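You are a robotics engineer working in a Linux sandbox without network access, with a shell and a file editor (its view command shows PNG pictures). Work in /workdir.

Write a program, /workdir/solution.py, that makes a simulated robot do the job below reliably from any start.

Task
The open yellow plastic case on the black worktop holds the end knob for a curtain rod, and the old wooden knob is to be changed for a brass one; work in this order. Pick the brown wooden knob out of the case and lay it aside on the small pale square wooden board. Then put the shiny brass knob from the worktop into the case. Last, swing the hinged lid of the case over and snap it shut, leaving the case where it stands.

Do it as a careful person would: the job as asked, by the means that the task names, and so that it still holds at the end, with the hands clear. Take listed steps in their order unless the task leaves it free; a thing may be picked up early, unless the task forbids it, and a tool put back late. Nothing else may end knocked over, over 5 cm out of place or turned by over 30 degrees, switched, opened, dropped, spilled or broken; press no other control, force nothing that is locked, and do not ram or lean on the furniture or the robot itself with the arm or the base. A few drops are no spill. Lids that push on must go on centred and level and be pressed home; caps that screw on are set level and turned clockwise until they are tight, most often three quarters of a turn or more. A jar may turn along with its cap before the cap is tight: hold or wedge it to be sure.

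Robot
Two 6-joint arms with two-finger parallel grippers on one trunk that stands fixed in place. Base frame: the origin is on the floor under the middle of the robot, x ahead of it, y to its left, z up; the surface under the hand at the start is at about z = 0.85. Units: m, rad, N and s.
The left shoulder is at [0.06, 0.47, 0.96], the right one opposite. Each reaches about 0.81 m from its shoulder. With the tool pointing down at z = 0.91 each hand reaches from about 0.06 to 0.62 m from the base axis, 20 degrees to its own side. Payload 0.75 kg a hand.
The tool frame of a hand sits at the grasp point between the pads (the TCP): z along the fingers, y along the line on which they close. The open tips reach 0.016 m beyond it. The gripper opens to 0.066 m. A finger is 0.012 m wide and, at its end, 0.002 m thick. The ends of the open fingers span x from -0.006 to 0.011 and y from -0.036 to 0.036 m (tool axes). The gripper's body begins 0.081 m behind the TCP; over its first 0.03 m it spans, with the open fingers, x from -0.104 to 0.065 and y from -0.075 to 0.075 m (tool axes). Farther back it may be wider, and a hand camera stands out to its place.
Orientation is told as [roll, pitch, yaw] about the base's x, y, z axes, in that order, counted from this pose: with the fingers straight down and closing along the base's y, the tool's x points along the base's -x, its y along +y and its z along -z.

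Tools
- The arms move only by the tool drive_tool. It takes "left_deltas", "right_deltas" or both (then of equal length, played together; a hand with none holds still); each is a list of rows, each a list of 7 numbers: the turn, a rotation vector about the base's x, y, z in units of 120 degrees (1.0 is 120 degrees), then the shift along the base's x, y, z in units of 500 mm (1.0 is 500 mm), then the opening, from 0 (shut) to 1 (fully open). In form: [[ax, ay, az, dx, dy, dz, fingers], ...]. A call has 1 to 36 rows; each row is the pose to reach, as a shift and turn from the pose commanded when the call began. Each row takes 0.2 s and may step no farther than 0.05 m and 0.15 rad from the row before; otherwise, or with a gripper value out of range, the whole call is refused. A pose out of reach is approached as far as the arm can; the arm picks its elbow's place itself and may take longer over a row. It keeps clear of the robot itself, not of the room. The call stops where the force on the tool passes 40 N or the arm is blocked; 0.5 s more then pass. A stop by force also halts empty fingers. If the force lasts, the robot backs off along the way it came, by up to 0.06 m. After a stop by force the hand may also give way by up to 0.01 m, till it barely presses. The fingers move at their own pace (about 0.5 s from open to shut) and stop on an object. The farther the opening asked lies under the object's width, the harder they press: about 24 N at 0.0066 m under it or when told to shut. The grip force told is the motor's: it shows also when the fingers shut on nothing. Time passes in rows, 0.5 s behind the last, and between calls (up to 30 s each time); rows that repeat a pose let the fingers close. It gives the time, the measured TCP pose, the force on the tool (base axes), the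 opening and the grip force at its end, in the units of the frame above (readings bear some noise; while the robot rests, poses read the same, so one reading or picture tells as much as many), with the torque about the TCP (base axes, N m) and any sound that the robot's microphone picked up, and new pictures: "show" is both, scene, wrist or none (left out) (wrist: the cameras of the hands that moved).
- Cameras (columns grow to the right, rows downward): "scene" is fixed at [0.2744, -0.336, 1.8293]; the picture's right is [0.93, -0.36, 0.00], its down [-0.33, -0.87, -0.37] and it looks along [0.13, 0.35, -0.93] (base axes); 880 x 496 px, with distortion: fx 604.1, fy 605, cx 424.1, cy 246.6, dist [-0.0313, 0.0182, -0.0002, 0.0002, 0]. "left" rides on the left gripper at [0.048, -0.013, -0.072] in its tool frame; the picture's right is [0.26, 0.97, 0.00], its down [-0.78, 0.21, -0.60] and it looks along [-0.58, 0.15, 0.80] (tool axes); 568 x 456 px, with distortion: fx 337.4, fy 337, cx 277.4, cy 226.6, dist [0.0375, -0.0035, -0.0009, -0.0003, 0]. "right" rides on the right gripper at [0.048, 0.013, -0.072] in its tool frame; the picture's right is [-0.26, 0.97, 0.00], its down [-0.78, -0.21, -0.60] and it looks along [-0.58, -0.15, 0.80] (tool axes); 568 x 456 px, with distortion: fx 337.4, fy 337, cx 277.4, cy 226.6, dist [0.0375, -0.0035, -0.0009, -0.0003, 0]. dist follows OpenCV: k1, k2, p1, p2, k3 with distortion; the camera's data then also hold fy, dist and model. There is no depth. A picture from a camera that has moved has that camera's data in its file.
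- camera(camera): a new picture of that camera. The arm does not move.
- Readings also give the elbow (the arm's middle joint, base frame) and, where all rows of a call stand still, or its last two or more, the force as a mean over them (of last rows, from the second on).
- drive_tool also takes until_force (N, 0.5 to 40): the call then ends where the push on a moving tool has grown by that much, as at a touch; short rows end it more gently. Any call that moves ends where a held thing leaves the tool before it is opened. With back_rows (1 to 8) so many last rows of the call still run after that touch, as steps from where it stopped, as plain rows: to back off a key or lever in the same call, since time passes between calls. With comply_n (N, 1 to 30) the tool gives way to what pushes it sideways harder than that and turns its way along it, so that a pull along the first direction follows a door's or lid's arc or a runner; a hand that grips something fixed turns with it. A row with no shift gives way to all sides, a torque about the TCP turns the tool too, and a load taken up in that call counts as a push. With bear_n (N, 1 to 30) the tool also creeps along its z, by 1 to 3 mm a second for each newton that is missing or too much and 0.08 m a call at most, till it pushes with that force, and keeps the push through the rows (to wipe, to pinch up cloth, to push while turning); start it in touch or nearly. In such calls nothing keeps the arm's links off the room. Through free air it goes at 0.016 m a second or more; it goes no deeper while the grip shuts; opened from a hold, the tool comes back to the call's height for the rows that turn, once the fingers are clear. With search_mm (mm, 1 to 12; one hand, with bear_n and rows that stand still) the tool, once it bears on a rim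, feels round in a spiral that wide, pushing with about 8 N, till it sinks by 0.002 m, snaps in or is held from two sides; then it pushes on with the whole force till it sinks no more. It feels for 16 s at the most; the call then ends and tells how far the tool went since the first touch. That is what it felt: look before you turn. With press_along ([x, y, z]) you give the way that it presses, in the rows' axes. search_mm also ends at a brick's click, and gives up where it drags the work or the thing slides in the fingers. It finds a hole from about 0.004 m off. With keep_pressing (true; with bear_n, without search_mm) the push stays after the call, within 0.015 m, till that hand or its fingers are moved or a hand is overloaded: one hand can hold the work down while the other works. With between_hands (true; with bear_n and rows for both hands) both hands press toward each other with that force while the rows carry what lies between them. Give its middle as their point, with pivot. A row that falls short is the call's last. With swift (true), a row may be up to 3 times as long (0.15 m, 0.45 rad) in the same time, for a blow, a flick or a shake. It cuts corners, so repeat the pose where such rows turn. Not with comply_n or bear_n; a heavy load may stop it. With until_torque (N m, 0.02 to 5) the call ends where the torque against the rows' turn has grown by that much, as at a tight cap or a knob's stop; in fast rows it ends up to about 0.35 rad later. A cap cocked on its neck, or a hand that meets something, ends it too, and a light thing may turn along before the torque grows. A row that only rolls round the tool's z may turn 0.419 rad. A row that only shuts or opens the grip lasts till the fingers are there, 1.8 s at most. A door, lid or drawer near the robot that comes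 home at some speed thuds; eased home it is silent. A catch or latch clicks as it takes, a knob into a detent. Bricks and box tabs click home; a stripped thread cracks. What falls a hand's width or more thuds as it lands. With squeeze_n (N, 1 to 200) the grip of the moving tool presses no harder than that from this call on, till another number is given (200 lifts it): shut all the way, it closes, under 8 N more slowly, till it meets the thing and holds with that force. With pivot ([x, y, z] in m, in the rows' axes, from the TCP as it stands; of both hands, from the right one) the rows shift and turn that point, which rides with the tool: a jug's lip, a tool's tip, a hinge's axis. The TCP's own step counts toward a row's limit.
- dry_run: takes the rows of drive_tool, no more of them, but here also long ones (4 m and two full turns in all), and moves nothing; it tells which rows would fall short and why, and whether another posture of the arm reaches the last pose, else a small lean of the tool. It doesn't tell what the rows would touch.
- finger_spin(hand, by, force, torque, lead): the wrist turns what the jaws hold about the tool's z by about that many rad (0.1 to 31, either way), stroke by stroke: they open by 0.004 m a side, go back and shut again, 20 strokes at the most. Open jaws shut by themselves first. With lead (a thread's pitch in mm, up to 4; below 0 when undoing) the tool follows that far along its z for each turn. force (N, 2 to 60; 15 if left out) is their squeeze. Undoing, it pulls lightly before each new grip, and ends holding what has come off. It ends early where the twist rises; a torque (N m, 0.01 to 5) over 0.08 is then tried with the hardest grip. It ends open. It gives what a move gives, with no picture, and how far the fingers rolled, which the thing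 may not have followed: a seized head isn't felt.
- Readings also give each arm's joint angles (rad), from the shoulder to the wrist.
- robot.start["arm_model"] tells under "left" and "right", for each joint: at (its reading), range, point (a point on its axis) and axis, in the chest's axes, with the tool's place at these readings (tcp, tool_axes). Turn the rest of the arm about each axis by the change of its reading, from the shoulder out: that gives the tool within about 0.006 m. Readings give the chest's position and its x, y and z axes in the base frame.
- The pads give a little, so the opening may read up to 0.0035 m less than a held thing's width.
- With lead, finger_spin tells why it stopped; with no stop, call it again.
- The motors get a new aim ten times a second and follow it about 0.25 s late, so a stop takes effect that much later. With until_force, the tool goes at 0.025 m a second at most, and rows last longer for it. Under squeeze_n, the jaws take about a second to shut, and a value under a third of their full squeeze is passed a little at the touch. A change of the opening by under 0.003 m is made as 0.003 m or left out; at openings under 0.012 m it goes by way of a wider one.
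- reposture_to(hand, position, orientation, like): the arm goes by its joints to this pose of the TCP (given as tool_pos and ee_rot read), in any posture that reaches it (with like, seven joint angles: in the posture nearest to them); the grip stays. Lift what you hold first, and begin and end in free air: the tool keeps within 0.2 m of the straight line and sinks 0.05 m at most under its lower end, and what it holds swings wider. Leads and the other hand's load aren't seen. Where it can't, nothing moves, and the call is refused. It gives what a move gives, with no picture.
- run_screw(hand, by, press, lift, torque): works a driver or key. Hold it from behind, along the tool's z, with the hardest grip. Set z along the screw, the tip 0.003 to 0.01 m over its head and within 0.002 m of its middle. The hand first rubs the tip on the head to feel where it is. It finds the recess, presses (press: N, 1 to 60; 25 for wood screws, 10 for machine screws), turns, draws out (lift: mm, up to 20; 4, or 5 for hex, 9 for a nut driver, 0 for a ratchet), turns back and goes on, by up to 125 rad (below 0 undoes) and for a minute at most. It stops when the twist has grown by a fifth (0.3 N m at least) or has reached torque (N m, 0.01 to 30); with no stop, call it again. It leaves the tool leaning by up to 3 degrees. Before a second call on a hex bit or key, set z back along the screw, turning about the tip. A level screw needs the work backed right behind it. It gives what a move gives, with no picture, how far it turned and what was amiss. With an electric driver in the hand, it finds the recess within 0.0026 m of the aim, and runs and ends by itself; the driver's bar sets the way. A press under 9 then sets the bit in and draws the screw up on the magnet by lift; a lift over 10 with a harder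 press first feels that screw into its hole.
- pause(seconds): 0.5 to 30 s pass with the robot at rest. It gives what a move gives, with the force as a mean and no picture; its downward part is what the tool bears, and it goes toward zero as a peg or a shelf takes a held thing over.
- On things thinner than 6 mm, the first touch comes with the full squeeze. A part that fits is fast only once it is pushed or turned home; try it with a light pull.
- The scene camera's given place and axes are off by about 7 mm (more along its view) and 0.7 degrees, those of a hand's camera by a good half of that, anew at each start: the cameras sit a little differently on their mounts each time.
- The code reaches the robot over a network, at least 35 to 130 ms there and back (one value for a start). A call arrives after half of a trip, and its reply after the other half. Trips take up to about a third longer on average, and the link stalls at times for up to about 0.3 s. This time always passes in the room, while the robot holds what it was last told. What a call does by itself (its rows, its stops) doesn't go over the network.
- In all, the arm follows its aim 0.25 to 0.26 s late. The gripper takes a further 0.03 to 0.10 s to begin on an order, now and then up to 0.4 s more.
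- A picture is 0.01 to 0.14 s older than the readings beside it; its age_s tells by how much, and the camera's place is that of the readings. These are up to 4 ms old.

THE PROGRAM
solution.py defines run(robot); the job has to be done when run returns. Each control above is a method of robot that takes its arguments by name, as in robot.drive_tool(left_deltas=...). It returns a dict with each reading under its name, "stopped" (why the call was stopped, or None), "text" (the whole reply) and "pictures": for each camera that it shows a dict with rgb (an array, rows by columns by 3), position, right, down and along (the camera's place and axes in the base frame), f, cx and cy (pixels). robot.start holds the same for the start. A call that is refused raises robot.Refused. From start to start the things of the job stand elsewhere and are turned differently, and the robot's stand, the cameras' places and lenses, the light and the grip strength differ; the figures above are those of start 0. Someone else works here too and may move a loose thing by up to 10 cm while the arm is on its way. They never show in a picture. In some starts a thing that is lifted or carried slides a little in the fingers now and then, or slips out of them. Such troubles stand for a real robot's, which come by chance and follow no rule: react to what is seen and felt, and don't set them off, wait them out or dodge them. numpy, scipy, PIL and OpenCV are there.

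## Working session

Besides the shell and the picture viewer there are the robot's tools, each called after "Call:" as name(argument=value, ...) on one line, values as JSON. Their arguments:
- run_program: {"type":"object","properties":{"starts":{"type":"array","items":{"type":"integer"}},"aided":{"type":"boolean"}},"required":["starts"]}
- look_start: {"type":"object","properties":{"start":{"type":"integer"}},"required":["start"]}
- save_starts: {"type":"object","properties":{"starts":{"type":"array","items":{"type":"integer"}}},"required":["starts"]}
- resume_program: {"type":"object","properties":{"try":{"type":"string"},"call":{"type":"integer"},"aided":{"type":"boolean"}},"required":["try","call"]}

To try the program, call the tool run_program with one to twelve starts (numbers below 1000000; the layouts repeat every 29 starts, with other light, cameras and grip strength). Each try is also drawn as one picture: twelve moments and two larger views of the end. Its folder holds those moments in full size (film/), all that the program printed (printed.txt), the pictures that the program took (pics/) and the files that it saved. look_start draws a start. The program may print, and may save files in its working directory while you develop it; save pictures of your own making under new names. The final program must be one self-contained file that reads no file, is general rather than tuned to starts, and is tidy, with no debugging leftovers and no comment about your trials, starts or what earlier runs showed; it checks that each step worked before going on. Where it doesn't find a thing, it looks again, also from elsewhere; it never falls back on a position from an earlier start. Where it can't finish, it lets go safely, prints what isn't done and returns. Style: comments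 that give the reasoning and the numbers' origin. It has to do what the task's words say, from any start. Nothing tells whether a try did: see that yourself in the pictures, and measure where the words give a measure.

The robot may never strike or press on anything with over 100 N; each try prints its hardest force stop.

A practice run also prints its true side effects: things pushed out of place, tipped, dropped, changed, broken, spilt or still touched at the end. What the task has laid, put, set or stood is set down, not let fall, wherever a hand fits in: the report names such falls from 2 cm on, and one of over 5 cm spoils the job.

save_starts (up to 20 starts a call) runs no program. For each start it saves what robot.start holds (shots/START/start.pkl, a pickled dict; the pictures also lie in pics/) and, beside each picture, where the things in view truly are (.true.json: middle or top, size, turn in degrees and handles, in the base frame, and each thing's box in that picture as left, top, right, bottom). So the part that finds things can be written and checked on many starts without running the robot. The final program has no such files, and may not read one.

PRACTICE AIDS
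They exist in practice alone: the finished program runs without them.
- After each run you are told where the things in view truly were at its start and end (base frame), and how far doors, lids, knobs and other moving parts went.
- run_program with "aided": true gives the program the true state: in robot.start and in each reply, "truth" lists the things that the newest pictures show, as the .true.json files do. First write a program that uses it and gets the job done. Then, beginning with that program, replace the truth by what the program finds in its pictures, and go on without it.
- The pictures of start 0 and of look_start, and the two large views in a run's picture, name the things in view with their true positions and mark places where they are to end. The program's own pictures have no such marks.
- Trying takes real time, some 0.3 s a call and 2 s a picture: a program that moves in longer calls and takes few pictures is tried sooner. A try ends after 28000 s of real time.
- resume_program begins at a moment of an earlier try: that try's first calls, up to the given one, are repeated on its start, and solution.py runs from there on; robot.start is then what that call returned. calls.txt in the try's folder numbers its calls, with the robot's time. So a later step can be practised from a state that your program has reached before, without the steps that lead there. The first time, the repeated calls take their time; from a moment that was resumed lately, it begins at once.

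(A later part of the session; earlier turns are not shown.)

View /tmp/z.jpg

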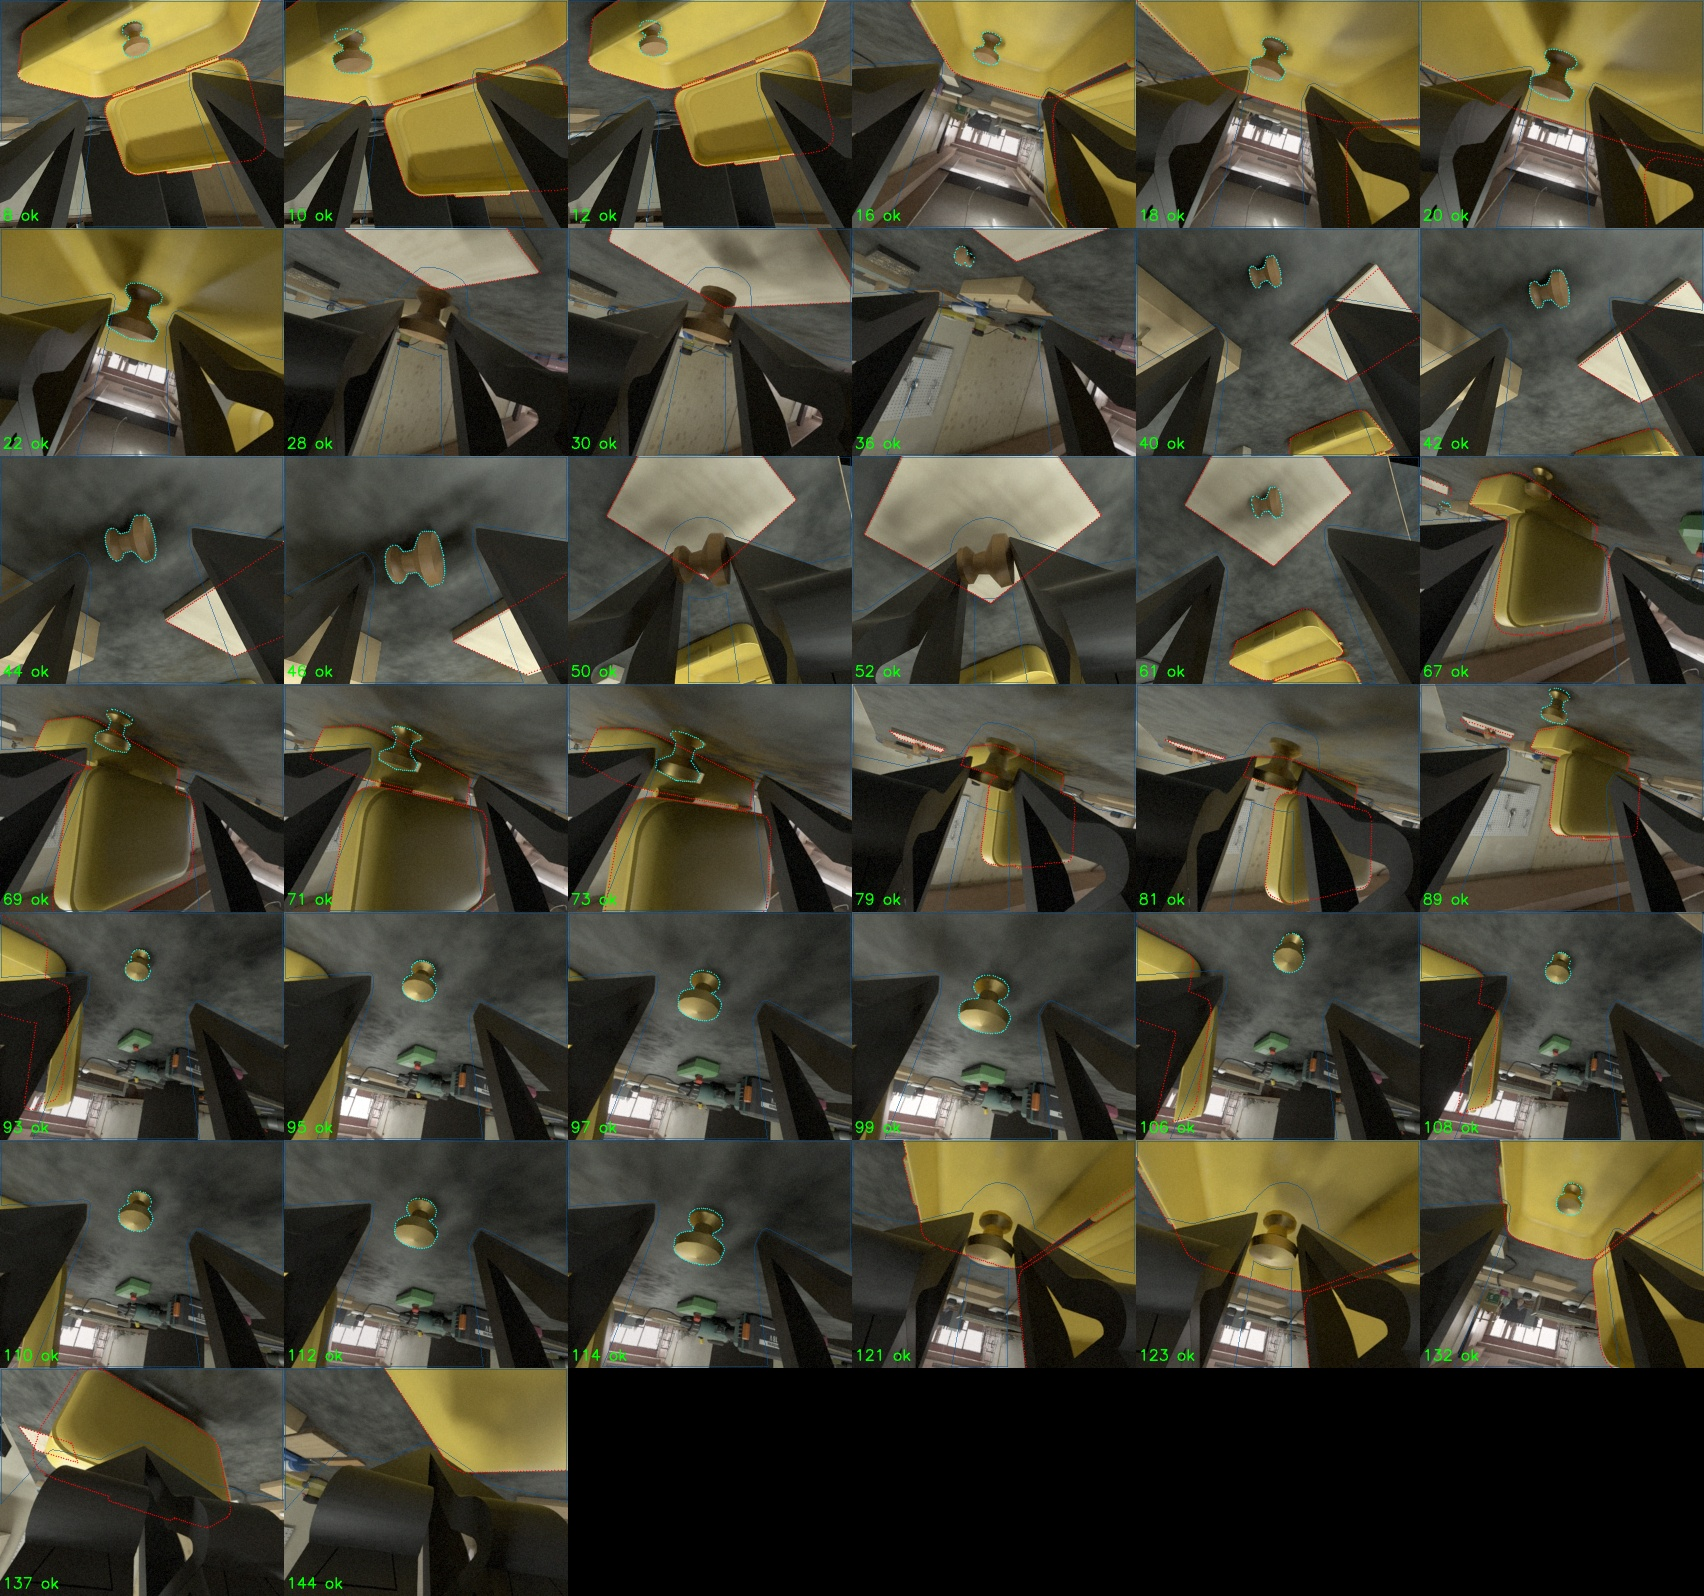

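```bash
cd /workdir; ls; ls src dev runs; wc -l src/*.py; cat mk.sh
```

```text
dev
dump.py
mk.sh
mont.py
pics
runs
shots
solution.py
solution_cat.py
src
start0
truth.py
dev:
base.py
calls.py
cstat.py
e1.py
e2.py
e3.py
eyes_truth.py
fing.pkl
fing.py
fit0.py
fm.py
k1.py
kin0.py
knobfit.py
lib.py
mlog.py
mpic.py
p1.py
rp.py
sub.py
vis0.py
vs.py
vs2.py
vs3.py
vsum.py
wrap.py

runs:
003_start0
004_start1
004_start33
004_start4
005_start0
008_start1
008_start17
009_start28
009_start33
009_start43
009_start46
009_start8
009_start9
011_start28

src:
10_head.py
20_arm.py
30_things.py
40_vision.py
50_plan.py
60_job.py
   52 src/10_head.py
  163 src/20_arm.py
  175 src/30_things.py
  421 src/40_vision.py
  277 src/50_plan.py
  336 src/60_job.py
 1424 total
#!/bin/bash
# mk.sh truth|dev|final
cd /workdir
case $1 in
truth) cat src/10_head.py src/20_arm.py src/30_things.py dev/eyes_truth.py src/50_plan.py src/60_job.py dev/wrap.py > solution.py;;
dev) cat src/*.py dev/wrap.py > solution.py;;
final) cat src/*.py | grep -v '^ *log(' > solution.py;;
esac
python3 -c "import ast;ast.parse(open('solution.py').read())"
```

```bash
cd /workdir; cat src/10_head.py src/20_arm.py src/30_things.py
```

```text
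"""Change the knob in the yellow case and snap its lid shut.

The fixed camera tells roughly where things are. Each hand camera is first calibrated on the
outline of its own fingers; after that, fitting the known shapes of the case, the board and
the knobs to a picture tells where the hand truly is among them, which the joint readings
tell only to some millimetres and degrees. Grasps are chosen by reach and by the room that
the whole hand has beside the case and its lid.
"""
from collections import Counter, namedtuple
from functools import lru_cache
from itertools import product

import cv2
import numpy as np
from scipy.spatial import ConvexHull
from scipy.spatial.transform import Rotation

ORIGIN, UP = np.zeros(3), np.array([0.0, 0.0, 1.0])
TABLE = 0.85            # height of the worktop, as given


class GiveUp(Exception):
    """A step cannot be finished; the text tells which."""


def unit(v):
    return v / np.linalg.norm(v, axis=-1, keepdims=True)


def turn(vector):
    return Rotation.from_rotvec(vector).as_matrix()


def turn_between(a, b):
    """The rotation vector, in base axes, that takes orientation a to b."""
    return Rotation.from_matrix(b @ a.T).as_rotvec()


def squared_up(matrix):
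    """The nearest true rotation to axes that were rounded for printing."""
    u, _, v = np.linalg.svd(matrix)
    return u @ v


FINGERS_DOWN = np.diag([-1.0, 1.0, -1.0])


def attitude(heading, tilt, roll=0.0):
    """Tool axes with the fingers leaning by `tilt` toward `heading`, and by `roll` sideways."""
    return Rotation.from_euler("yxz", [-tilt, roll, heading]).as_matrix() @ FINGERS_DOWN


# ------------------------------------------------------------------------------ the arms

JOINTS = [0, 1, 3, 4, 5, 6]         # the third entry of the readings is no joint on this arm
# How far each joint trails its command by friction (rad): half the step that a reversal
# of the command needs before the joint moves again.
FRICTION = np.array([0.0025, 0.017, 0.0065, 0.0035, 0.004, 0.001])
FULL_OPENING = 0.066
ROW_SHIFT, ROW_TURN, MOST_ROWS = 0.048, 0.145, 36       # just inside drive_tool's limits
# The left hand's camera in the tool frame: its place, and its right, down and along.
CAMERA_PLACE = np.array([0.0484, -0.0128, -0.0719])
CAMERA_AXES = squared_up(np.array([[0.256, 0.9667, 0.0], [-0.7758, 0.2054, -0.5966],
                                   [-0.5767, 0.1527, 0.8025]]).T)


def camera_mount(side):
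    """Place and axes of a hand's camera as designed; the right is the left's mirror image."""
    mirror = np.diag([1.0, 1.0 if side == "left" else -1.0, 1.0])
    return mirror @ CAMERA_PLACE, mirror @ CAMERA_AXES * [mirror[1, 1], 1, 1]


class Arm:
    """One arm: its kinematics and moves to true poses, with friction and sag allowed for."""

    def __init__(self, robot, side):
        self.robot, self.side = robot, side
        model = robot.start["arm_model"][side]
        chest = np.array(robot.start["chest position"])
        self.zero = np.array(model["at"])[JOINTS]
        self.limits = np.array(model["range"])[JOINTS]
        self.points = np.array(model["point"])[JOINTS] + chest
        self.axes = unit(np.array(model["axis"])[JOINTS])
        self.tcp = np.array(model["tcp"]) + chest
        self.tool = squared_up(np.array(model["tool_axes"]).T)
        self.shoulder, elbow, wrist = self.points[[1, 2, 4]]
        self.upper_arm = np.linalg.norm(elbow - self.shoulder)
        self.forearm = np.linalg.norm(wrist - elbow)
        self.hand_length = np.linalg.norm(self.tcp - wrist)
        self.reading = robot.start
        self.aim = self.read_pose()         # the pose last commanded
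        self.sag = np.zeros(6)              # command minus reading, friction apart
        self.slack = np.zeros(6)            # -1..1: the way that each joint last moved
        self.shift = np.zeros(3)            # true pose minus reading, as last seen
        self.twist = np.eye(3)
        self.opening = FULL_OPENING

    def read(self, name):
        return np.array(self.reading[f"{self.side}_{name}"])

    def read_pose(self):
        axes = Rotation.from_euler("xyz", self.read("ee_rot")).as_matrix() @ FINGERS_DOWN
        return self.read("tool_pos"), axes

    def pose(self):
        """The best estimate of the true pose of the TCP."""
        p, axes = self.read_pose()
        return p + self.shift, self.twist @ axes

    def holds(self):
        """Whether the fingers are shut on something; a knob's neck is 12 mm thick."""
        return self.opening == 0 and self.read("width") > 0.007

    def joints(self):
        return self.read("joint angles")[JOINTS]

    def forward(self, q):
        """TCP, tool axes and Jacobian at the joint angles q."""
        spin, offset = np.eye(3), np.zeros(3)
        axes, points = [], []
        steps = turn(self.axes * (q - self.zero)[:, None])
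        for axis, point, step in zip(self.axes, self.points, steps):
            axes.append(spin @ axis)
            points.append(spin @ point + offset)
            offset = offset + spin @ (point - step @ point)
            spin = spin @ step
        p, axes = spin @ self.tcp + offset, np.array(axes)
        return p, spin @ self.tool, np.r_[np.cross(axes, p - np.array(points)).T, axes.T]

    def inverse(self, p, axes, q):
        """Joint angles near q for a pose; damped, so that a straight joint does no harm."""
        for _ in range(20):
            at, facing, jacobian = self.forward(q)
            miss = np.r_[p - at, turn_between(facing, axes)]
            if np.abs(miss).max() < 2e-4:
                break
            step = np.linalg.solve(jacobian.T @ jacobian + 2e-4 * np.eye(6), jacobian.T @ miss)
            q = q + np.clip(step, -0.3, 0.3)
        return q

    def trailing(self, q, slack):
        """Command minus pose (shift, turn) that friction asks for at q."""
        return self.forward(q)[2] @ (slack * FRICTION)

    def commands(self, waypoints, step):
        """Poses to command, row by row, so that the tool truly runs through the waypoints."""
        p, axes = self.read_pose()
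        q, slack, poses = self.inverse(p, axes, self.joints()), self.slack, []
        for goal, facing in waypoints:
            goal, facing = goal - self.shift, self.twist.T @ facing
            swing = turn_between(axes, facing)
            n = int(max(np.linalg.norm(goal - p) / step, np.linalg.norm(swing) / (3.5 * step))) + 1
            for part in np.arange(1, n + 1) / n:
                at, way = p + part * (goal - p), turn(part * swing) @ axes
                q, before = self.inverse(at, way, q), q
                # A joint that has to move by 4 mrad is taken across its whole dead band.
                slack = np.clip(slack + (q - before) / 0.002, -1, 1)
                lead = self.sag + self.trailing(q, slack)
                poses.append((at + lead[:3], turn(lead[3:]) @ way))
            p, axes = goal, facing
        return poses, slack

    def play(self, poses):
        """Send commanded poses as rows, in as many calls as they need."""
        rows, (p, axes) = [], self.aim
        for goal, facing in poses:
            swing = turn_between(axes, facing)
            n = int(max(np.linalg.norm(goal - p) / ROW_SHIFT, np.linalg.norm(swing) / ROW_TURN)) + 1
            rows += [(p + i / n * (goal - p), turn(i / n * swing) @ axes) for i in range(1, n + 1)]
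            p, axes = goal, facing
        for first in range(0, len(rows), MOST_ROWS):
            batch, (p, axes) = rows[first:first + MOST_ROWS], self.aim
            deltas = [[*(turn_between(axes, facing) / np.radians(120)), *((goal - p) / 0.5),
                       self.opening / FULL_OPENING] for goal, facing in batch]
            self.reading = self.robot.drive_tool(**{f"{self.side}_deltas": deltas})
            self.aim = batch[-1]
            if self.reading["stopped"] or "out of reach" in self.reading["text"]:
                return self.start_afresh()
        return True

    def start_afresh(self):
        """After a move that failed, the robot holds the pose it has, not the one commanded."""
        self.aim, self.sag, self.slack = self.read_pose(), np.zeros(6), np.zeros(6)
        return False

    def move(self, *waypoints, step=0.03, free=True):
        """Go through true poses at `step` metres a row; False if stopped or not arrived.

        After a `free` move, one that touches nothing, what is left of the error is sag.
        """
        poses, self.slack = self.commands(waypoints, step)
        if not self.play(poses + poses[-1:]):
            # At full stretch the last few millimetres may be missing, which does no harm.
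            miss = np.linalg.norm(self.pose()[0] - waypoints[-1][0])
            return not self.reading["stopped"] and miss < 0.012
        if free:
            p, axes = self.read_pose()
            lead = np.r_[self.aim[0] - p, turn_between(axes, self.aim[1])]
            sag = lead - self.trailing(self.joints(), self.slack)
            # Sag changes by up to 15 mm and a few degrees from one posture to another.
            if np.linalg.norm(sag[:3] - self.sag[:3]) > 0.035 or np.linalg.norm(sag[3:] - self.sag[3:]) > 0.2:
                return self.start_afresh()
            self.sag = sag
        return True

    def nudge(self, shift):
        """Shift the command alone, whatever the hand does."""
        return self.play([(self.aim[0] + shift, self.aim[1])] * 2)

    def set_fingers(self, opening):
        """Open or shut in place; four rows (0.8 s) outlast the fingers' 0.5 s of travel."""
        self.opening = opening
        return self.play([self.aim] * 4)


# ---------------------------------------------------------------------------- the things
# Each thing is a few convex bodies, given by their corners. The sizes were measured by
# fitting these bodies to the outlines in close pictures. A pose is x, y, yaw; for the case
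# there follows the angle of its lid, for a knob how far its axis leans from upright and
# the height above the worktop of what it rests on.

def block(xs, ys, zs):
    return np.array([[x, y, z] for x in xs for y in ys for z in zs], float)


def rounded(half, radius, *levels):
    """A body with a rounded rectangle for its plan; each level is (inset, height)."""
    angle = (np.arange(4)[:, None] + np.linspace(0, 1, 6)).ravel() * np.pi / 2
    corner = np.repeat([[1, 1], [-1, 1], [-1, -1], [1, -1]], 6, axis=0) * (np.array(half) - radius)
    outward = np.c_[np.cos(angle), np.sin(angle)]
    return np.vstack([np.c_[corner + (radius - inset) * outward, np.full(24, height)]
                      for inset, height in levels])


def lathe(*profile):
    """A round body from (radius, height) pairs."""
    angle = np.arange(24) * np.pi / 12
    return np.vstack([np.c_[r * np.cos(angle), r * np.sin(angle), np.full(24, z)]
                      for r, z in profile])


def plan_distance(points, half, radius=0.0):
    """Signed distance from a rounded rectangle, seen from above."""
    q = np.abs(points[..., :2]) - (np.array(half) - radius)
    return np.linalg.norm(np.maximum(q, 0), axis=-1) + np.minimum(q.max(-1), 0) - radius


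def prism_distance(sideways, upward):
    """Signed distance from a prism, out of those from its sides and from its ends."""
    outside = np.hypot(np.maximum(sideways, 0), np.maximum(upward, 0))
    return outside + np.minimum(np.maximum(sideways, upward), 0)


class Thing:
    def __init__(self, name):
        self.name = name
        self.pose = None            # None while it has not been found

    def to_world(self, points, pose=None):
        x, y, yaw = (self.pose if pose is None else pose)[:3]
        return np.asarray(points) @ turn(UP * yaw).T + [x, y, TABLE]

    def to_own(self, points):
        x, y, yaw = self.pose[:3]
        return (points - np.array([x, y, TABLE])) @ turn(UP * yaw)


class Board(Thing):
    HALF, SIZE, FLOOR = (0.065, 0.065), 0.13, 0.012
    FACE = block([-0.065, 0.065], [-0.065, 0.065], [0.0115, FLOOR])     # its sides look dark

    def bodies(self, pose):
        return [self.to_world(self.FACE, pose)]

    def inset(self, point):
        """How far inside the edge a point lies, seen from above."""
        return -plan_distance(self.to_own(point), self.HALF)

    def distance(self, points):
        own = self.to_own(points)
        return prism_distance(plan_distance(own, self.HALF), own[..., 2] - self.FLOOR)


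class Case(Thing):
    """Its own frame: x along the hinge, y toward it, the origin under the middle."""
    HALF, SIZE, CORNER = (0.105, 0.069), 0.17, 0.025
    FLOOR, RIM, TOP = 0.004, 0.0425, 0.0735
    HINGE = np.array([0.0, 0.071, 0.044])
    WIDE_OPEN = np.radians(105)
    BASE = [rounded(HALF, CORNER, (0.0, 0.0422), (0.0062, 0.0033), (0.0088, 0.0)),
            block([-0.0241, 0.0241], [-0.0721, -0.065], [0.0237, 0.0421])]          # the catch
    LID = [rounded(HALF, CORNER, (0.0002, 0.0444), (0.0041, 0.0686), (0.0131, TOP)),
           block([-0.0339, 0.0339], [-0.0743, -0.069], [0.047, 0.0542])]            # its tab

    def swung(self, points, angle):
        """Where points of the shut lid are when it is open by `angle`."""
        return (points - self.HINGE) @ turn([-angle, 0.0, 0.0]).T + self.HINGE

    def bodies(self, pose):
        lid = [self.swung(body, pose[3]) for body in self.LID]
        return [self.to_world(body, pose) for body in self.BASE + lid]

    def inset(self, point):
        return -plan_distance(self.to_own(point), self.HALF, self.CORNER)

    def lid_distance(self, points, angle):
        """From the lid, a shell 30 mm deep; its skin is taken as 6 mm thick to be safe."""
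        own = self.swung(self.to_own(points), -angle)
        height = own[..., 2] - self.HINGE[2]
        side = plan_distance(own, self.HALF, self.CORNER) + np.clip(height, 0, 0.03) / 6
        return np.maximum(prism_distance(side, np.abs(height - 0.015) - 0.015),
                          np.minimum(-side, 0.03 - height) - 0.006)

    def wall_distance(self, points, keep=None):
        """From the walls, which are 3 mm thick and lean out by 1 in 6.

        For points that have to `keep` "in" or "out", all that lies beyond a wall is solid.
        """
        own = self.to_own(points)
        below_rim = self.RIM - own[..., 2]
        outside = plan_distance(own, self.HALF, self.CORNER) + np.maximum(below_rim, 0) / 6
        inside = -outside - 0.003
        return prism_distance({"in": inside, "out": outside, None: np.maximum(inside, outside)}[keep],
                              -below_rim)

    def distance(self, points):
        return np.minimum(self.wall_distance(points), self.lid_distance(points, self.pose[3]))


class Knob(Thing):
    """A foot, a neck and a head; the pose is that of the middle of the head."""
    RADIUS, SIZE, HEAD = 0.0148, 0.03, 0.021
    BODIES = [lathe((0.011, 0.0), (0.011, 0.0014), (0.0063, 0.0046)),
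              lathe((0.0063, 0.0046), (0.0063, 0.013)),
              lathe((0.0063, 0.013), (RADIUS, 0.0198), (0.0138, 0.0249), (0.001, 0.028))]
    CORNERS = np.vstack(BODIES)
    # It can rest on its foot, on the rims of foot and head, or on the slope of its top.
    RESTS = np.radians([0.0, 78.5, 167.0])

    def leaning(self, points, pose):
        """Points of the upright knob, in the world."""
        lean = turn([0.0, pose[3], 0.0])
        lowest = ((self.CORNERS - UP * self.HEAD) @ lean[2]).min()
        return self.to_world((points - UP * self.HEAD) @ lean.T + UP * (pose[4] - lowest), pose)

    def bodies(self, pose):
        return [self.leaning(body, pose) for body in self.BODIES]

    def head(self):
        return self.leaning(UP * self.HEAD, self.pose)

    def lies(self):
        return np.sin(self.pose[3]) > 0.7

    def distance(self, points):
        return np.linalg.norm(points - self.leaning(UP * 0.015, self.pose), axis=-1) - 0.018


class Room:
    """What is known of the worktop."""
    # Other things are known only as patches in a map with 5 mm cells.
    MAP_CORNER, MAP_CELL, MAP_SIZE = np.array([0.1, -0.7]), 0.005, (160, 280)

    def __init__(self):
        self.case, self.board = Case("yellow case"), Board("pale board")
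        self.wood, self.brass = Knob("wooden knob"), Knob("brass knob")
        self.clutter = np.full(self.MAP_SIZE, 1.0)      # distance from the nearest patch

    def known(self):
        return [t for t in (self.case, self.board, self.wood, self.brass) if t.pose is not None]

    def floor_at(self, xy):
        """Height above the worktop of what a knob at xy would rest on."""
        for thing in self.case, self.board:
            if thing.pose is not None and thing.inset(np.r_[xy[:2], TABLE]) > 0:
                return thing.FLOOR
        return 0.0

    def clearance(self, points, but=()):
        """Least distance from the known things, over the last axis of the points."""
        distances = [t.distance(points).min(-1) for t in self.known() if t not in but]
        return np.min(distances + [np.ones(points.shape[:-2])], axis=0)

    def clutter_distance(self, points):
        """Heights cannot be seen; small tools lying on a bench are about 4 cm high."""
        cell = ((points[..., :2] - self.MAP_CORNER) / self.MAP_CELL).round().astype(int)
        cell = np.clip(cell, 0, np.array(self.MAP_SIZE) - 1)
        return prism_distance(self.clutter[cell[..., 0], cell[..., 1]], points[..., 2] - TABLE - 0.04)
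```

```bash
cd /workdir; cat src/40_vision.py
```

```text
# -------------------------------------------------------------------------------- seeing
# A colour is the logarithms of green, red/green and green/blue, counted from the worktop's
# own, so that neither shadows nor a camera's tint change the two hues. Measured hues:
# case (0.16, 0.45 to 1.2), wood (0.26, 0.35), brass (0.2, 0.6), board (0.06, 0.06).

def log_colours(rgb):
    red, green, blue = np.moveaxis(np.log(rgb + 6), -1, 0)
    return np.stack([green, red - green, green - blue], -1)


def ramp(value, low, high):
    return np.clip((value - low) / (high - low), 0, 1)


def likeness(thing, colours):
    """0 to 1: how well the colours suit the thing."""
    _, red, yellow = np.moveaxis(colours, -1, 0)
    if isinstance(thing, Board):
        return ramp(np.abs(red - 0.06), 0.14, 0.08) * ramp(np.abs(yellow - 0.06), 0.3, 0.18)
    if isinstance(thing, Case):
        return ramp(yellow, 0.2, 0.4) * ramp(red - 0.4 * yellow, 0.06, 0.0)
    if thing.name.startswith("wood"):
        return ramp(red, 0.08, 0.16) * ramp(red - 0.3 * yellow, -0.03, 0.05) * ramp(red - 0.3 * yellow, 0.4, 0.3)
    return ramp(yellow, 0.12, 0.3) * ramp(red, 0.0, 0.08) * ramp(red - 0.5 * yellow, 0.08, 0.0)


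def border(thing, inside, outside):
    """0 to 1: how well two colours suit the two sides of the thing's outline."""
    step = inside - outside
    if isinstance(thing, Board):
        contrast = ramp(step[..., 0], 0.1, 0.4)
    elif isinstance(thing, Case):
        contrast = ramp(step[..., 2], 0.05, 0.25)
    else:
        # Brass mirrors the yellow case, so any change counts; most, one to a foreign colour.
        contrast = ramp(np.linalg.norm(step / [0.3, 0.1, 0.25], axis=-1), 0.2, 1.0)
        contrast *= 1 - 0.3 * likeness(thing, outside)
    return contrast * likeness(thing, inside)


def silhouette(body, eye):
    """The edges that bound a convex body as seen from the eye, as pairs of corner numbers.

    They run so that the cross product of the two lines of sight points out of the body.
    """
    hull = ConvexHull(body)
    facing = hull.equations @ np.r_[eye, 1] > 0
    face, opposite = np.nonzero(facing[:, None] & ~facing[hull.neighbors])
    edges = np.c_[hull.simplices[face, opposite - 1], hull.simplices[face, opposite - 2]]
    inward = edge_planes(body, edges, eye) @ (body.mean(0) - eye) > 0
    return np.where(inward[:, None], edges[:, ::-1], edges)


def edge_planes(corners, edges, eye):
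    return unit(np.cross(corners[edges[:, 0]] - eye, corners[edges[:, 1]] - eye))


def outline(bodies, eye, spacing):
    """Points `spacing` rad apart on the common outline of some bodies, and the edge of each."""
    rims = [silhouette(body, eye) for body in bodies]
    planes = [edge_planes(body, rim, eye) for body, rim in zip(bodies, rims)]
    firsts = np.cumsum([0] + [len(body) for body in bodies])
    edges = np.vstack([rim + first for rim, first in zip(rims, firsts)])
    ends = np.vstack(bodies)[edges] - eye
    spans = np.linalg.norm(unit(ends[:, 0]) - unit(ends[:, 1]), axis=1)
    along = np.interp(np.arange(spacing / 2, spans.sum(), spacing),
                      np.r_[0, np.cumsum(spans)], np.arange(len(spans) + 1))
    which, part = along.astype(int), along % 1
    # Even steps in the picture are longer toward the far end of an edge.
    weights = np.c_[1 - part, part] / np.linalg.norm(ends[which], axis=-1)
    sights = (ends[which] * weights[..., None]).sum(1) / weights.sum(1, keepdims=True)
    covered = np.any([(unit(sights) @ normals.T < -1e-5).all(1) for normals in planes], axis=0)
    return eye + sights[~covered], edges[which][~covered]


Fit = namedtuple("Fit", "poses error support samples")


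class View:
    """A picture and where it was taken from.

    An `error` is what that place is wrong by: a shift, and a turn about the pivot.
    """

    def __init__(self, picture, grey):
        self.picture = picture
        self.rgb = cv2.GaussianBlur(picture["rgb"].astype(np.float32), (0, 0), 0.9)
        self.grey, self.focus = grey, picture["f"]
        self.eye = self.pivot = np.array(picture["position"])
        self.axes = squared_up(np.c_[picture["right"], picture["down"], picture["along"]])
        # The fixed camera defines the frame; only its height shows, in the size of things.
        self.doubt = np.array([0.0, 0.0, 0.008, 0.0, 0.0, 0.0])
        self.clear = np.zeros(self.rgb.shape[:2], np.uint8)         # 1 where the room is seen
        self.clear[2:-2, 2:-2] = 1

    def place(self, error):
        spin = turn(error[3:])
        return self.pivot + error[:3] + spin @ (self.eye - self.pivot), spin @ self.axes

    def pixels(self, sights):
        """Where lines of sight, in the camera's axes, meet the picture; far off if behind it."""
        k1, k2, p1, p2, k3 = self.picture["dist"]
        x, y = np.moveaxis(sights[..., :2] / np.maximum(sights[..., 2:], 1e-4), -1, 0)
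        square = np.minimum(x * x + y * y, 2.0)
        radial = 1 + square * (k1 + square * (k2 + square * k3))
        x, y = (x * radial + p1 * 2 * x * y + p2 * (square + 2 * np.minimum(x * x, 2.0)),
                y * radial + p2 * 2 * x * y + p1 * (square + 2 * np.minimum(y * y, 2.0)))
        return np.stack([self.picture["cx"] + self.focus * x, self.picture["cy"] + self.picture["fy"] * y], -1)

    def project(self, points, error):
        eye, axes = self.place(error)
        return self.pixels((points - eye) @ axes)

    def sample(self, pixels):
        """The RGB values at a table of pixels, and whether the room is seen there."""
        where = np.clip(pixels, -10, 2000).astype(np.float32)
        return (cv2.remap(self.rgb, where, None, cv2.INTER_LINEAR),
                cv2.remap(self.clear, where, None, cv2.INTER_NEAREST) > 0)

    def colours(self, rgb):
        return log_colours(rgb) - self.grey

    def worktop(self, error, height, step):
        """A grid over the worktop in reach at some height, and where the picture shows it."""
        x, y = np.meshgrid(np.arange(0.2, 0.8, step), np.arange(-0.6, 0.6, step), indexing="ij")
        points = np.stack([x, y, np.full_like(x, TABLE + height)], -1)
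        return points, self.project(points, error)

    def worktop_colour(self):
        """Most of the worktop is bare, so its colour is that of the least colourful half."""
        rgb, seen = self.sample(self.worktop(np.zeros(6), 0.0, 0.01)[1])
        colours = log_colours(rgb[seen])
        hues = colours[:, 1:].sum(1)
        return np.median(colours[hues < np.percentile(hues, 75)], axis=0)

    def blank_out(self, body, margin):
        """Mark what a convex body hides, and `margin` pixels round it, as not seen."""
        points, _ = outline([body], self.eye, 0.02)
        sights = (points - self.eye) @ self.axes
        ahead = sights[:, 2] > 0.2 * np.linalg.norm(sights, axis=1)
        if ahead.any():
            hull = cv2.convexHull(self.pixels(sights[ahead]).round().astype(np.int32))
            cv2.fillConvexPoly(self.clear, hull, 0)
            cv2.polylines(self.clear, [hull], True, 0, 2 * margin + 1)

    def find_edges(self, thing, pose, error, reach, cover):
        """Search across the thing's expected outline, `reach` pixels either way, for its border.

        Returns, for every point of the outline that should be visible, its edge, the line of
        sight to the best border there, and how good that is.
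        """
        eye, axes = self.place(error)
        bodies = thing.bodies(pose)
        size = thing.SIZE / np.linalg.norm(bodies[0].mean(0) - eye)
        points, edges = outline(bodies, eye, np.clip(size / 20, 2 / self.focus, 8 / self.focus))
        if cover is not None and len(points):
            path = points[:, None] + unit(eye - points)[:, None] * np.arange(0.004, 0.2, 0.003)[:, None]
            free = cover.distance(path).min(1) > 0.0005
            points, edges = points[free], edges[free]
        if not len(points):
            return edges, points, np.zeros(0)
        step = max(reach / 12, 0.5)
        wide, narrow = int(2.5 / step) + 1, int(0.6 / step) + 1
        offsets = np.arange(-round(reach / step) - wide, round(reach / step) + wide + 1) * step
        outward = edge_planes(np.vstack(bodies), edges, eye)
        sights = (unit(points - eye)[:, None] + outward[:, None] * offsets[:, None] / self.focus) @ axes
        rgb, seen = self.sample(self.pixels(sights))
        colours, at = self.colours(rgb), np.arange(wide, len(offsets) - wide)
        seen = seen[:, at - wide] & seen[:, at + wide]
        quality = border(thing, colours[:, at - wide], colours[:, at + wide]) * seen
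        sharpness = np.linalg.norm(rgb[:, at - narrow] - rgb[:, at + narrow], axis=-1)
        best = (quality * np.sqrt(sharpness) / (1 + (offsets[at] / reach) ** 2)).argmax(1)
        rows = np.flatnonzero(seen[:, len(at) // 2])
        return edges[rows], unit(sights[rows, at[best[rows]]]), quality[rows, best[rows]]

    def fit(self, guesses, error, reaches, case=None):
        """Adjust the poses of some things, and the camera's error, to the picture.

        `guesses` gives each thing's pose and the doubt in it. The search narrows from one of
        the `reaches` to the next. The support of a thing is the share of its outline found.
        """
        things = list(guesses)
        cuts = np.cumsum([6] + [len(guesses[thing][0]) for thing in things])[:-1]
        state = np.concatenate([error] + [guesses[thing][0] for thing in things])
        prior = np.r_[np.zeros(6), state[6:]]
        doubt = np.concatenate([self.doubt] + [guesses[thing][1] for thing in things])
        moves = np.diag(doubt)[doubt > 0]

        def gaps(state, found):
            error, *poses = np.split(state, cuts)
            eye, axes = self.place(error)
            return [(edge_planes(np.vstack(thing.bodies(pose)), edges, eye) @ axes * sights).sum(1) * self.focus
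                    for thing, pose, (edges, sights, _) in zip(things, poses, found)]

        for reach in reaches:
            error, *poses = np.split(state, cuts)
            found = [self.find_edges(thing, pose, error, reach, case if isinstance(thing, Knob) else None)
                     for thing, pose in zip(things, poses)]
            quality = np.concatenate([part[2] for part in found])
            gap = np.concatenate(gaps(state, found))
            slopes = np.array([np.concatenate(gaps(state + 0.01 * move, found)) - gap for move in moves]).T / 0.01
            strayed, change = ((state - prior)[doubt > 0] / doubt[doubt > 0]), np.zeros(len(moves))
            # Least squares that heeds a point the less the worse it fits. Neighbouring points
            # err together, so each is trusted to 2 pixels only, or to a third of the reach.
            for scale in reach / np.array([1.0, 2.0, 3.0, 4.0, 4.0]):
                weights = quality / (1 + ((gap + slopes @ change) / scale) ** 2) ** 2 / max(2.0, reach / 3) ** 2
                change = -np.linalg.solve(slopes.T * weights @ slopes + np.eye(len(moves)),
                                          slopes.T * weights @ gap + strayed)
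            state = state + change @ moves
        support = {thing: (part[2] * np.exp(-(gap / 1.5) ** 2)).sum() / max(len(gap), 1)
                   for thing, part, gap in zip(things, found, gaps(state, found))}
        error, *poses = np.split(state, cuts)
        return Fit(dict(zip(things, poses)), error, support,
                   {thing: len(part[2]) for thing, part in zip(things, found)})


class HandView(View):
    """A hand camera's picture; its error is that of the hand's pose as last estimated."""
    # The edge of a finger as its camera sees it: along the back, over the tip, down the pad.
    FINGER_EDGE = np.array([[0.0166, 0.0167, -0.02], [0.0095, 0.00025, 0.0164],
                            [-0.0006, 0.0, 0.0157], [-0.017, 0.0044, -0.03]])
    KNUCKLE = block([0.0, 0.031], [0.0, 0.026], [-0.08, -0.047])

    def __init__(self, picture, grey, arm):
        super().__init__(picture, grey)
        self.arm, self.width = arm, float(arm.read("width"))
        # The readings are off by 2 to 6 degrees and about a centimetre.
        self.doubt = np.repeat([0.008, 0.045], 3)

    def mount(self, offset):
        """Put the camera where it is, `offset` from its designed place, and blank out the hand."""
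        arm = self.arm
        self.pivot, tool = arm.pose()
        self.eye = self.pivot + arm.twist @ (self.eye - arm.read_pose()[0]) + tool @ offset
        self.axes = arm.twist @ self.axes
        finger = finger_points(0.0)
        for body, side in product([finger[:len(finger) // 2], self.KNUCKLE], [1, -1]):
            self.blank_out(self.pivot + (body + [0.0, self.width / 2, 0.0]) * [1, side, 1] @ tool.T, 3)
        if arm.holds():
            held = lathe((0.014, -0.024), (0.02, -0.008), (0.02, 0.008), (0.012, 0.014))
            self.blank_out(self.pivot + tool @ HOLD + held, 3)

    def finger_contrast(self, offsets, reach):
        """For each offset of the camera, how much darker than their surroundings the fingers are."""
        place, axes = camera_mount(self.arm.side)
        parts = np.r_[np.linspace(0.02, 0.98, 20), np.linspace(1.15, 1.85, 8), np.linspace(2.02, 2.98, 20)]
        edge = np.array([np.interp(np.r_[parts, parts + 0.001], range(4), c) for c in self.FINGER_EDGE.T]).T
        brightness = np.log(self.rgb.mean(2) + 8)
        total = 0.0
        for side in 1, -1:
            points, further = np.split((edge + [0.0, self.width / 2, 0.0]) * [1, side, 1] - place, 2)
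            outward = side * unit(self.pixels(further @ axes) - self.pixels(points @ axes))[:, ::-1] * [-1, 1]
            pixels = self.pixels((points - offsets[:, None]) @ axes)
            outside, inside = (cv2.remap(brightness, (pixels + way * outward).astype(np.float32), None,
                                         cv2.INTER_LINEAR, borderMode=cv2.BORDER_REPLICATE)
                               for way in (reach, -reach))
            total += np.clip(outside - inside, -0.1, 0.3).mean(1)
        return total


def mount_offset(views):
    """How far a hand's camera sits from its designed place: up to 12 mm, to 0.3 mm."""
    best = ORIGIN
    for steps, reach in (np.arange(-12, 13) * 0.001, 2.5), (np.arange(-5, 6) * 0.0003, 1.5):
        offsets = best + block(steps, steps, steps)
        best = offsets[sum(view.finger_contrast(offsets, reach) for view in views).argmax()]
    return best


class Eyes:
    """Keeps the room, and each arm's idea of where its hand is, in step with the pictures."""
    COARSE, FINE = (40, 20, 10, 5, 3), (12, 6, 3, 3)

    def __init__(self, robot, room, arms):
        self.robot, self.room = robot, room
        pictures = robot.start["pictures"]
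        self.greys = {name: View(picture, ORIGIN).worktop_colour() for name, picture in pictures.items()}
        self.finger_views = {arm: [HandView(pictures[arm.side], ORIGIN, arm)] for arm in arms}
        self.mounts = {}
        self.mistaken = []          # (thing, place) where a hand's camera found nothing

    def view(self, arm):
        name = "scene" if arm is None else arm.side
        picture = self.robot.camera(camera=name)["pictures"][name]
        if arm is None:
            return View(picture, self.greys[name])
        view, views = HandView(picture, self.greys[name], arm), self.finger_views[arm]
        # The dark fingers show poorly against the worktop, so a few backgrounds are pooled.
        if arm not in self.mounts or len(views) < 5 and view.width > 0.03:
            views += [view] * (view.width > 0.03)
            self.mounts[arm] = mount_offset(views)
        view.mount(self.mounts[arm])
        return view

    def doubt_in(self, thing, pose, shift, lid=0.03):
        """How unsure a pose is, given the doubt in its place."""
        if isinstance(thing, Knob):
            lying = np.sin(pose[3]) > 0.7
            return np.array([shift, shift, 0.3 * lying, 0.05 * lying, 0.0])
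        return np.array([shift, shift, 5 * shift, lid][:len(pose)])

    def holds_up(self, fit, thing, arm):
        """Whether a fit is borne out. To the fixed camera a knob is a mere 20 pixels wide, and
        other specks fit by chance along up to 0.7 of its outline."""
        needed = 0.72 if arm is None and isinstance(thing, Knob) else 0.5
        return fit is not None and fit.support[thing] > needed and fit.samples[thing] >= 18

    def look(self, arm, thing):
        """Look for a thing with a hand's camera, or with the fixed one if `arm` is None."""
        view, room = self.view(arm), self.room
        poses, error = {}, np.zeros(6)
        self.last = view, None
        # The big things come first: they tell the camera's error, and where knobs can rest.
        for big in room.case, room.board:
            fit = None if big.pose is None else view.fit(
                {big: (big.pose, self.doubt_in(big, big.pose, 0.003 if arm else 0.015))}, error, self.COARSE)
            if not self.holds_up(fit, big, arm) and (big is thing or arm is None):
                fit = self.search_big(view, big, error)
            if self.holds_up(fit, big, arm):
                poses[big], error = fit.poses[big], fit.error
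                big.pose = poses[big] if arm is None or big.pose is None else big.pose
        if isinstance(thing, Knob):
            fit = self.search_knob(view, thing, error, arm)
            if self.holds_up(fit, thing, arm):
                poses[thing], error = fit.poses[thing], fit.error
            elif arm is not None and thing.pose is not None:
                self.mistaken.append((thing, thing.pose[:2]))
        if poses:
            fit = view.fit({seen: (pose, self.doubt_in(seen, pose, 0.005)) for seen, pose in poses.items()},
                           error, self.FINE[2:], room.case)
            self.last = view, fit
            for seen, pose in fit.poses.items():
                seen.pose, error = pose, fit.error
        if arm is None:
            self.map_clutter(view, error)
        else:
            arm.shift, arm.twist = arm.shift + error[:3], turn(error[3:]) @ arm.twist
        log('  look', arm and arm.side, thing.name, {t.name[:4]: (round(float(fit.support[t]), 2), fit.samples[t]) for t in poses})
        return thing in poses

    def search_big(self, view, thing, error):
        """Try the case or the board, at every yaw, on each patch of its colour and size."""
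        points, pixels = view.worktop(error, 0.05 if thing is self.room.case else thing.FLOOR, 0.004)
        rgb, seen = view.sample(pixels)
        colours = view.colours(rgb)
        patches = seen & (likeness(thing, colours) > 0.5) & (colours[..., 0] > 0.3)
        count, labels = cv2.connectedComponents(cv2.erode(patches.astype(np.uint8), np.ones((3, 3))))
        if thing is self.room.board:
            turns = [[yaw] for yaw in np.radians([0, 30, 60])]
        elif thing.pose is None:
            turns = [[yaw, Case.WIDE_OPEN] for yaw in np.radians(np.arange(0, 360, 30))]
        else:
            turns = [[thing.pose[2] + yaw, lid] for yaw in (0.0, -0.5, 0.5) for lid in (0.0, 1.0, Case.WIDE_OPEN)]
        fits = []
        for patch in (points[labels == label] for label in range(1, count)):
            if 0.25 < len(patch) * 0.004 ** 2 / thing.SIZE ** 2 < 4:
                for rest in turns:
                    middle = np.vstack(thing.bodies(np.r_[0.0, 0.0, rest])).mean(0)
                    pose = np.r_[(patch.mean(0) - middle)[:2], rest]
                    fits.append(view.fit({thing: (pose, self.doubt_in(thing, pose, 0.05, 0.3))}, error, self.COARSE))
        return max(fits, key=lambda fit: fit.support[thing] ** 2 * fit.samples[thing], default=None)

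    def knob_spots(self, view, knob, error):
        """The places, best first, where a blob of the knob's colour and size stands out."""
        points, pixels = view.worktop(error, 0.018, 0.003)
        radius = view.focus * Knob.RADIUS / np.linalg.norm(points - view.place(error)[0], axis=-1)
        rgb, seen = view.sample(pixels)
        rows = seen & (likeness(knob, view.colours(rgb)) > 0.3)
        if not rows.any():
            return []
        angles = np.arange(12) * np.pi / 6
        ring = radius[rows, None, None] * np.c_[np.cos(angles), np.sin(angles)]
        inside, _ = view.sample(pixels[rows, None] + 0.45 * ring)
        outside, seen = view.sample(pixels[rows, None] + 1.6 * ring)
        score = np.zeros(rows.shape, np.float32)
        score[rows] = np.where(seen, border(knob, view.colours(inside), view.colours(outside)), 0.5).mean(1)
        score = cv2.GaussianBlur(score, (0, 0), 1.0)
        peaks = (score > 0.2) & (score == cv2.dilate(score, np.ones((9, 9))))
        return list(points[peaks][np.argsort(-score[peaks]), :2])

    def search_knob(self, view, knob, error, arm):
        """Fit the knob where it is expected and wherever it may be, in each way it can rest."""
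        room = self.room
        expected = (room.case.pose if knob.pose is None else knob.pose)[:2]
        taken = [other.pose[:2] for other in (room.wood, room.brass) if other is not knob and other.pose is not None]
        if arm is None:
            taken += [place for thing, place in self.mistaken if thing is knob]
        spots = [spot for spot in self.knob_spots(view, knob, error)
                 if all(np.linalg.norm(spot - place) > 0.02 for place in taken)][:6]
        upright, lying, upended = Knob.RESTS
        rests = [(yaw, lying) for yaw in np.radians(np.arange(0, 360, 45))] + [(0.0, upended), (np.pi, upended)]
        likely = [] if knob.pose is None else [knob.pose[:4]]
        likely += [np.r_[spot, 0.0, upright] for spot in spots]
        # A blob's middle is not the head of a lying knob, but 7 mm toward its foot.
        fallen = [np.r_[spot + 0.007 * np.sin(lean) * np.array([np.cos(yaw), np.sin(yaw)]), yaw, lean]
                  for spot in spots[:3] for yaw, lean in rests]

        def rated(guess):
            pose = np.r_[guess, room.floor_at(guess)]
            fit = view.fit({knob: (pose, self.doubt_in(knob, pose, 0.02))}, error,
                           self.FINE if arm else (4, 3, 2), room.case)
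            # Upright is by far the likeliest, and other rests have more freedom to fit by chance.
            return (fit.support[knob] * self.holds_up(fit, knob, arm) - 0.08 * (pose[3] != upright)
                    - 0.5 * np.linalg.norm(pose[:2] - expected)), fit

        fits = [rated(guess) for guess in likely]
        if max(map(cost_of, fits), default=0.0) < 0.75:
            fits += [rated(guess) for guess in fallen]
        return max(fits, key=cost_of, default=(0.0, None))[1]

    def map_clutter(self, view, error):
        """Map whatever is lighter or more colourful than the worktop and is not a known thing."""
        room = self.room
        for thing in room.known():
            view.blank_out(np.vstack(thing.bodies(thing.pose)), 6)
        cells = np.stack(np.indices(room.MAP_SIZE), -1) * room.MAP_CELL + room.MAP_CORNER
        rgb, seen = view.sample(view.project(np.dstack([cells, np.full(room.MAP_SIZE, TABLE + 0.015)]), error))
        colours = view.colours(rgb)
        odd = seen & ((colours[..., 0] > 0.6) | (np.linalg.norm(colours[..., 1:], axis=-1) > 0.2))
        odd = cv2.morphologyEx(odd.astype(np.uint8), cv2.MORPH_OPEN, np.ones((2, 2)))
        room.clutter = np.minimum(cv2.distanceTransform(1 - odd, cv2.DIST_L2, 3) * room.MAP_CELL, 1.0)
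```

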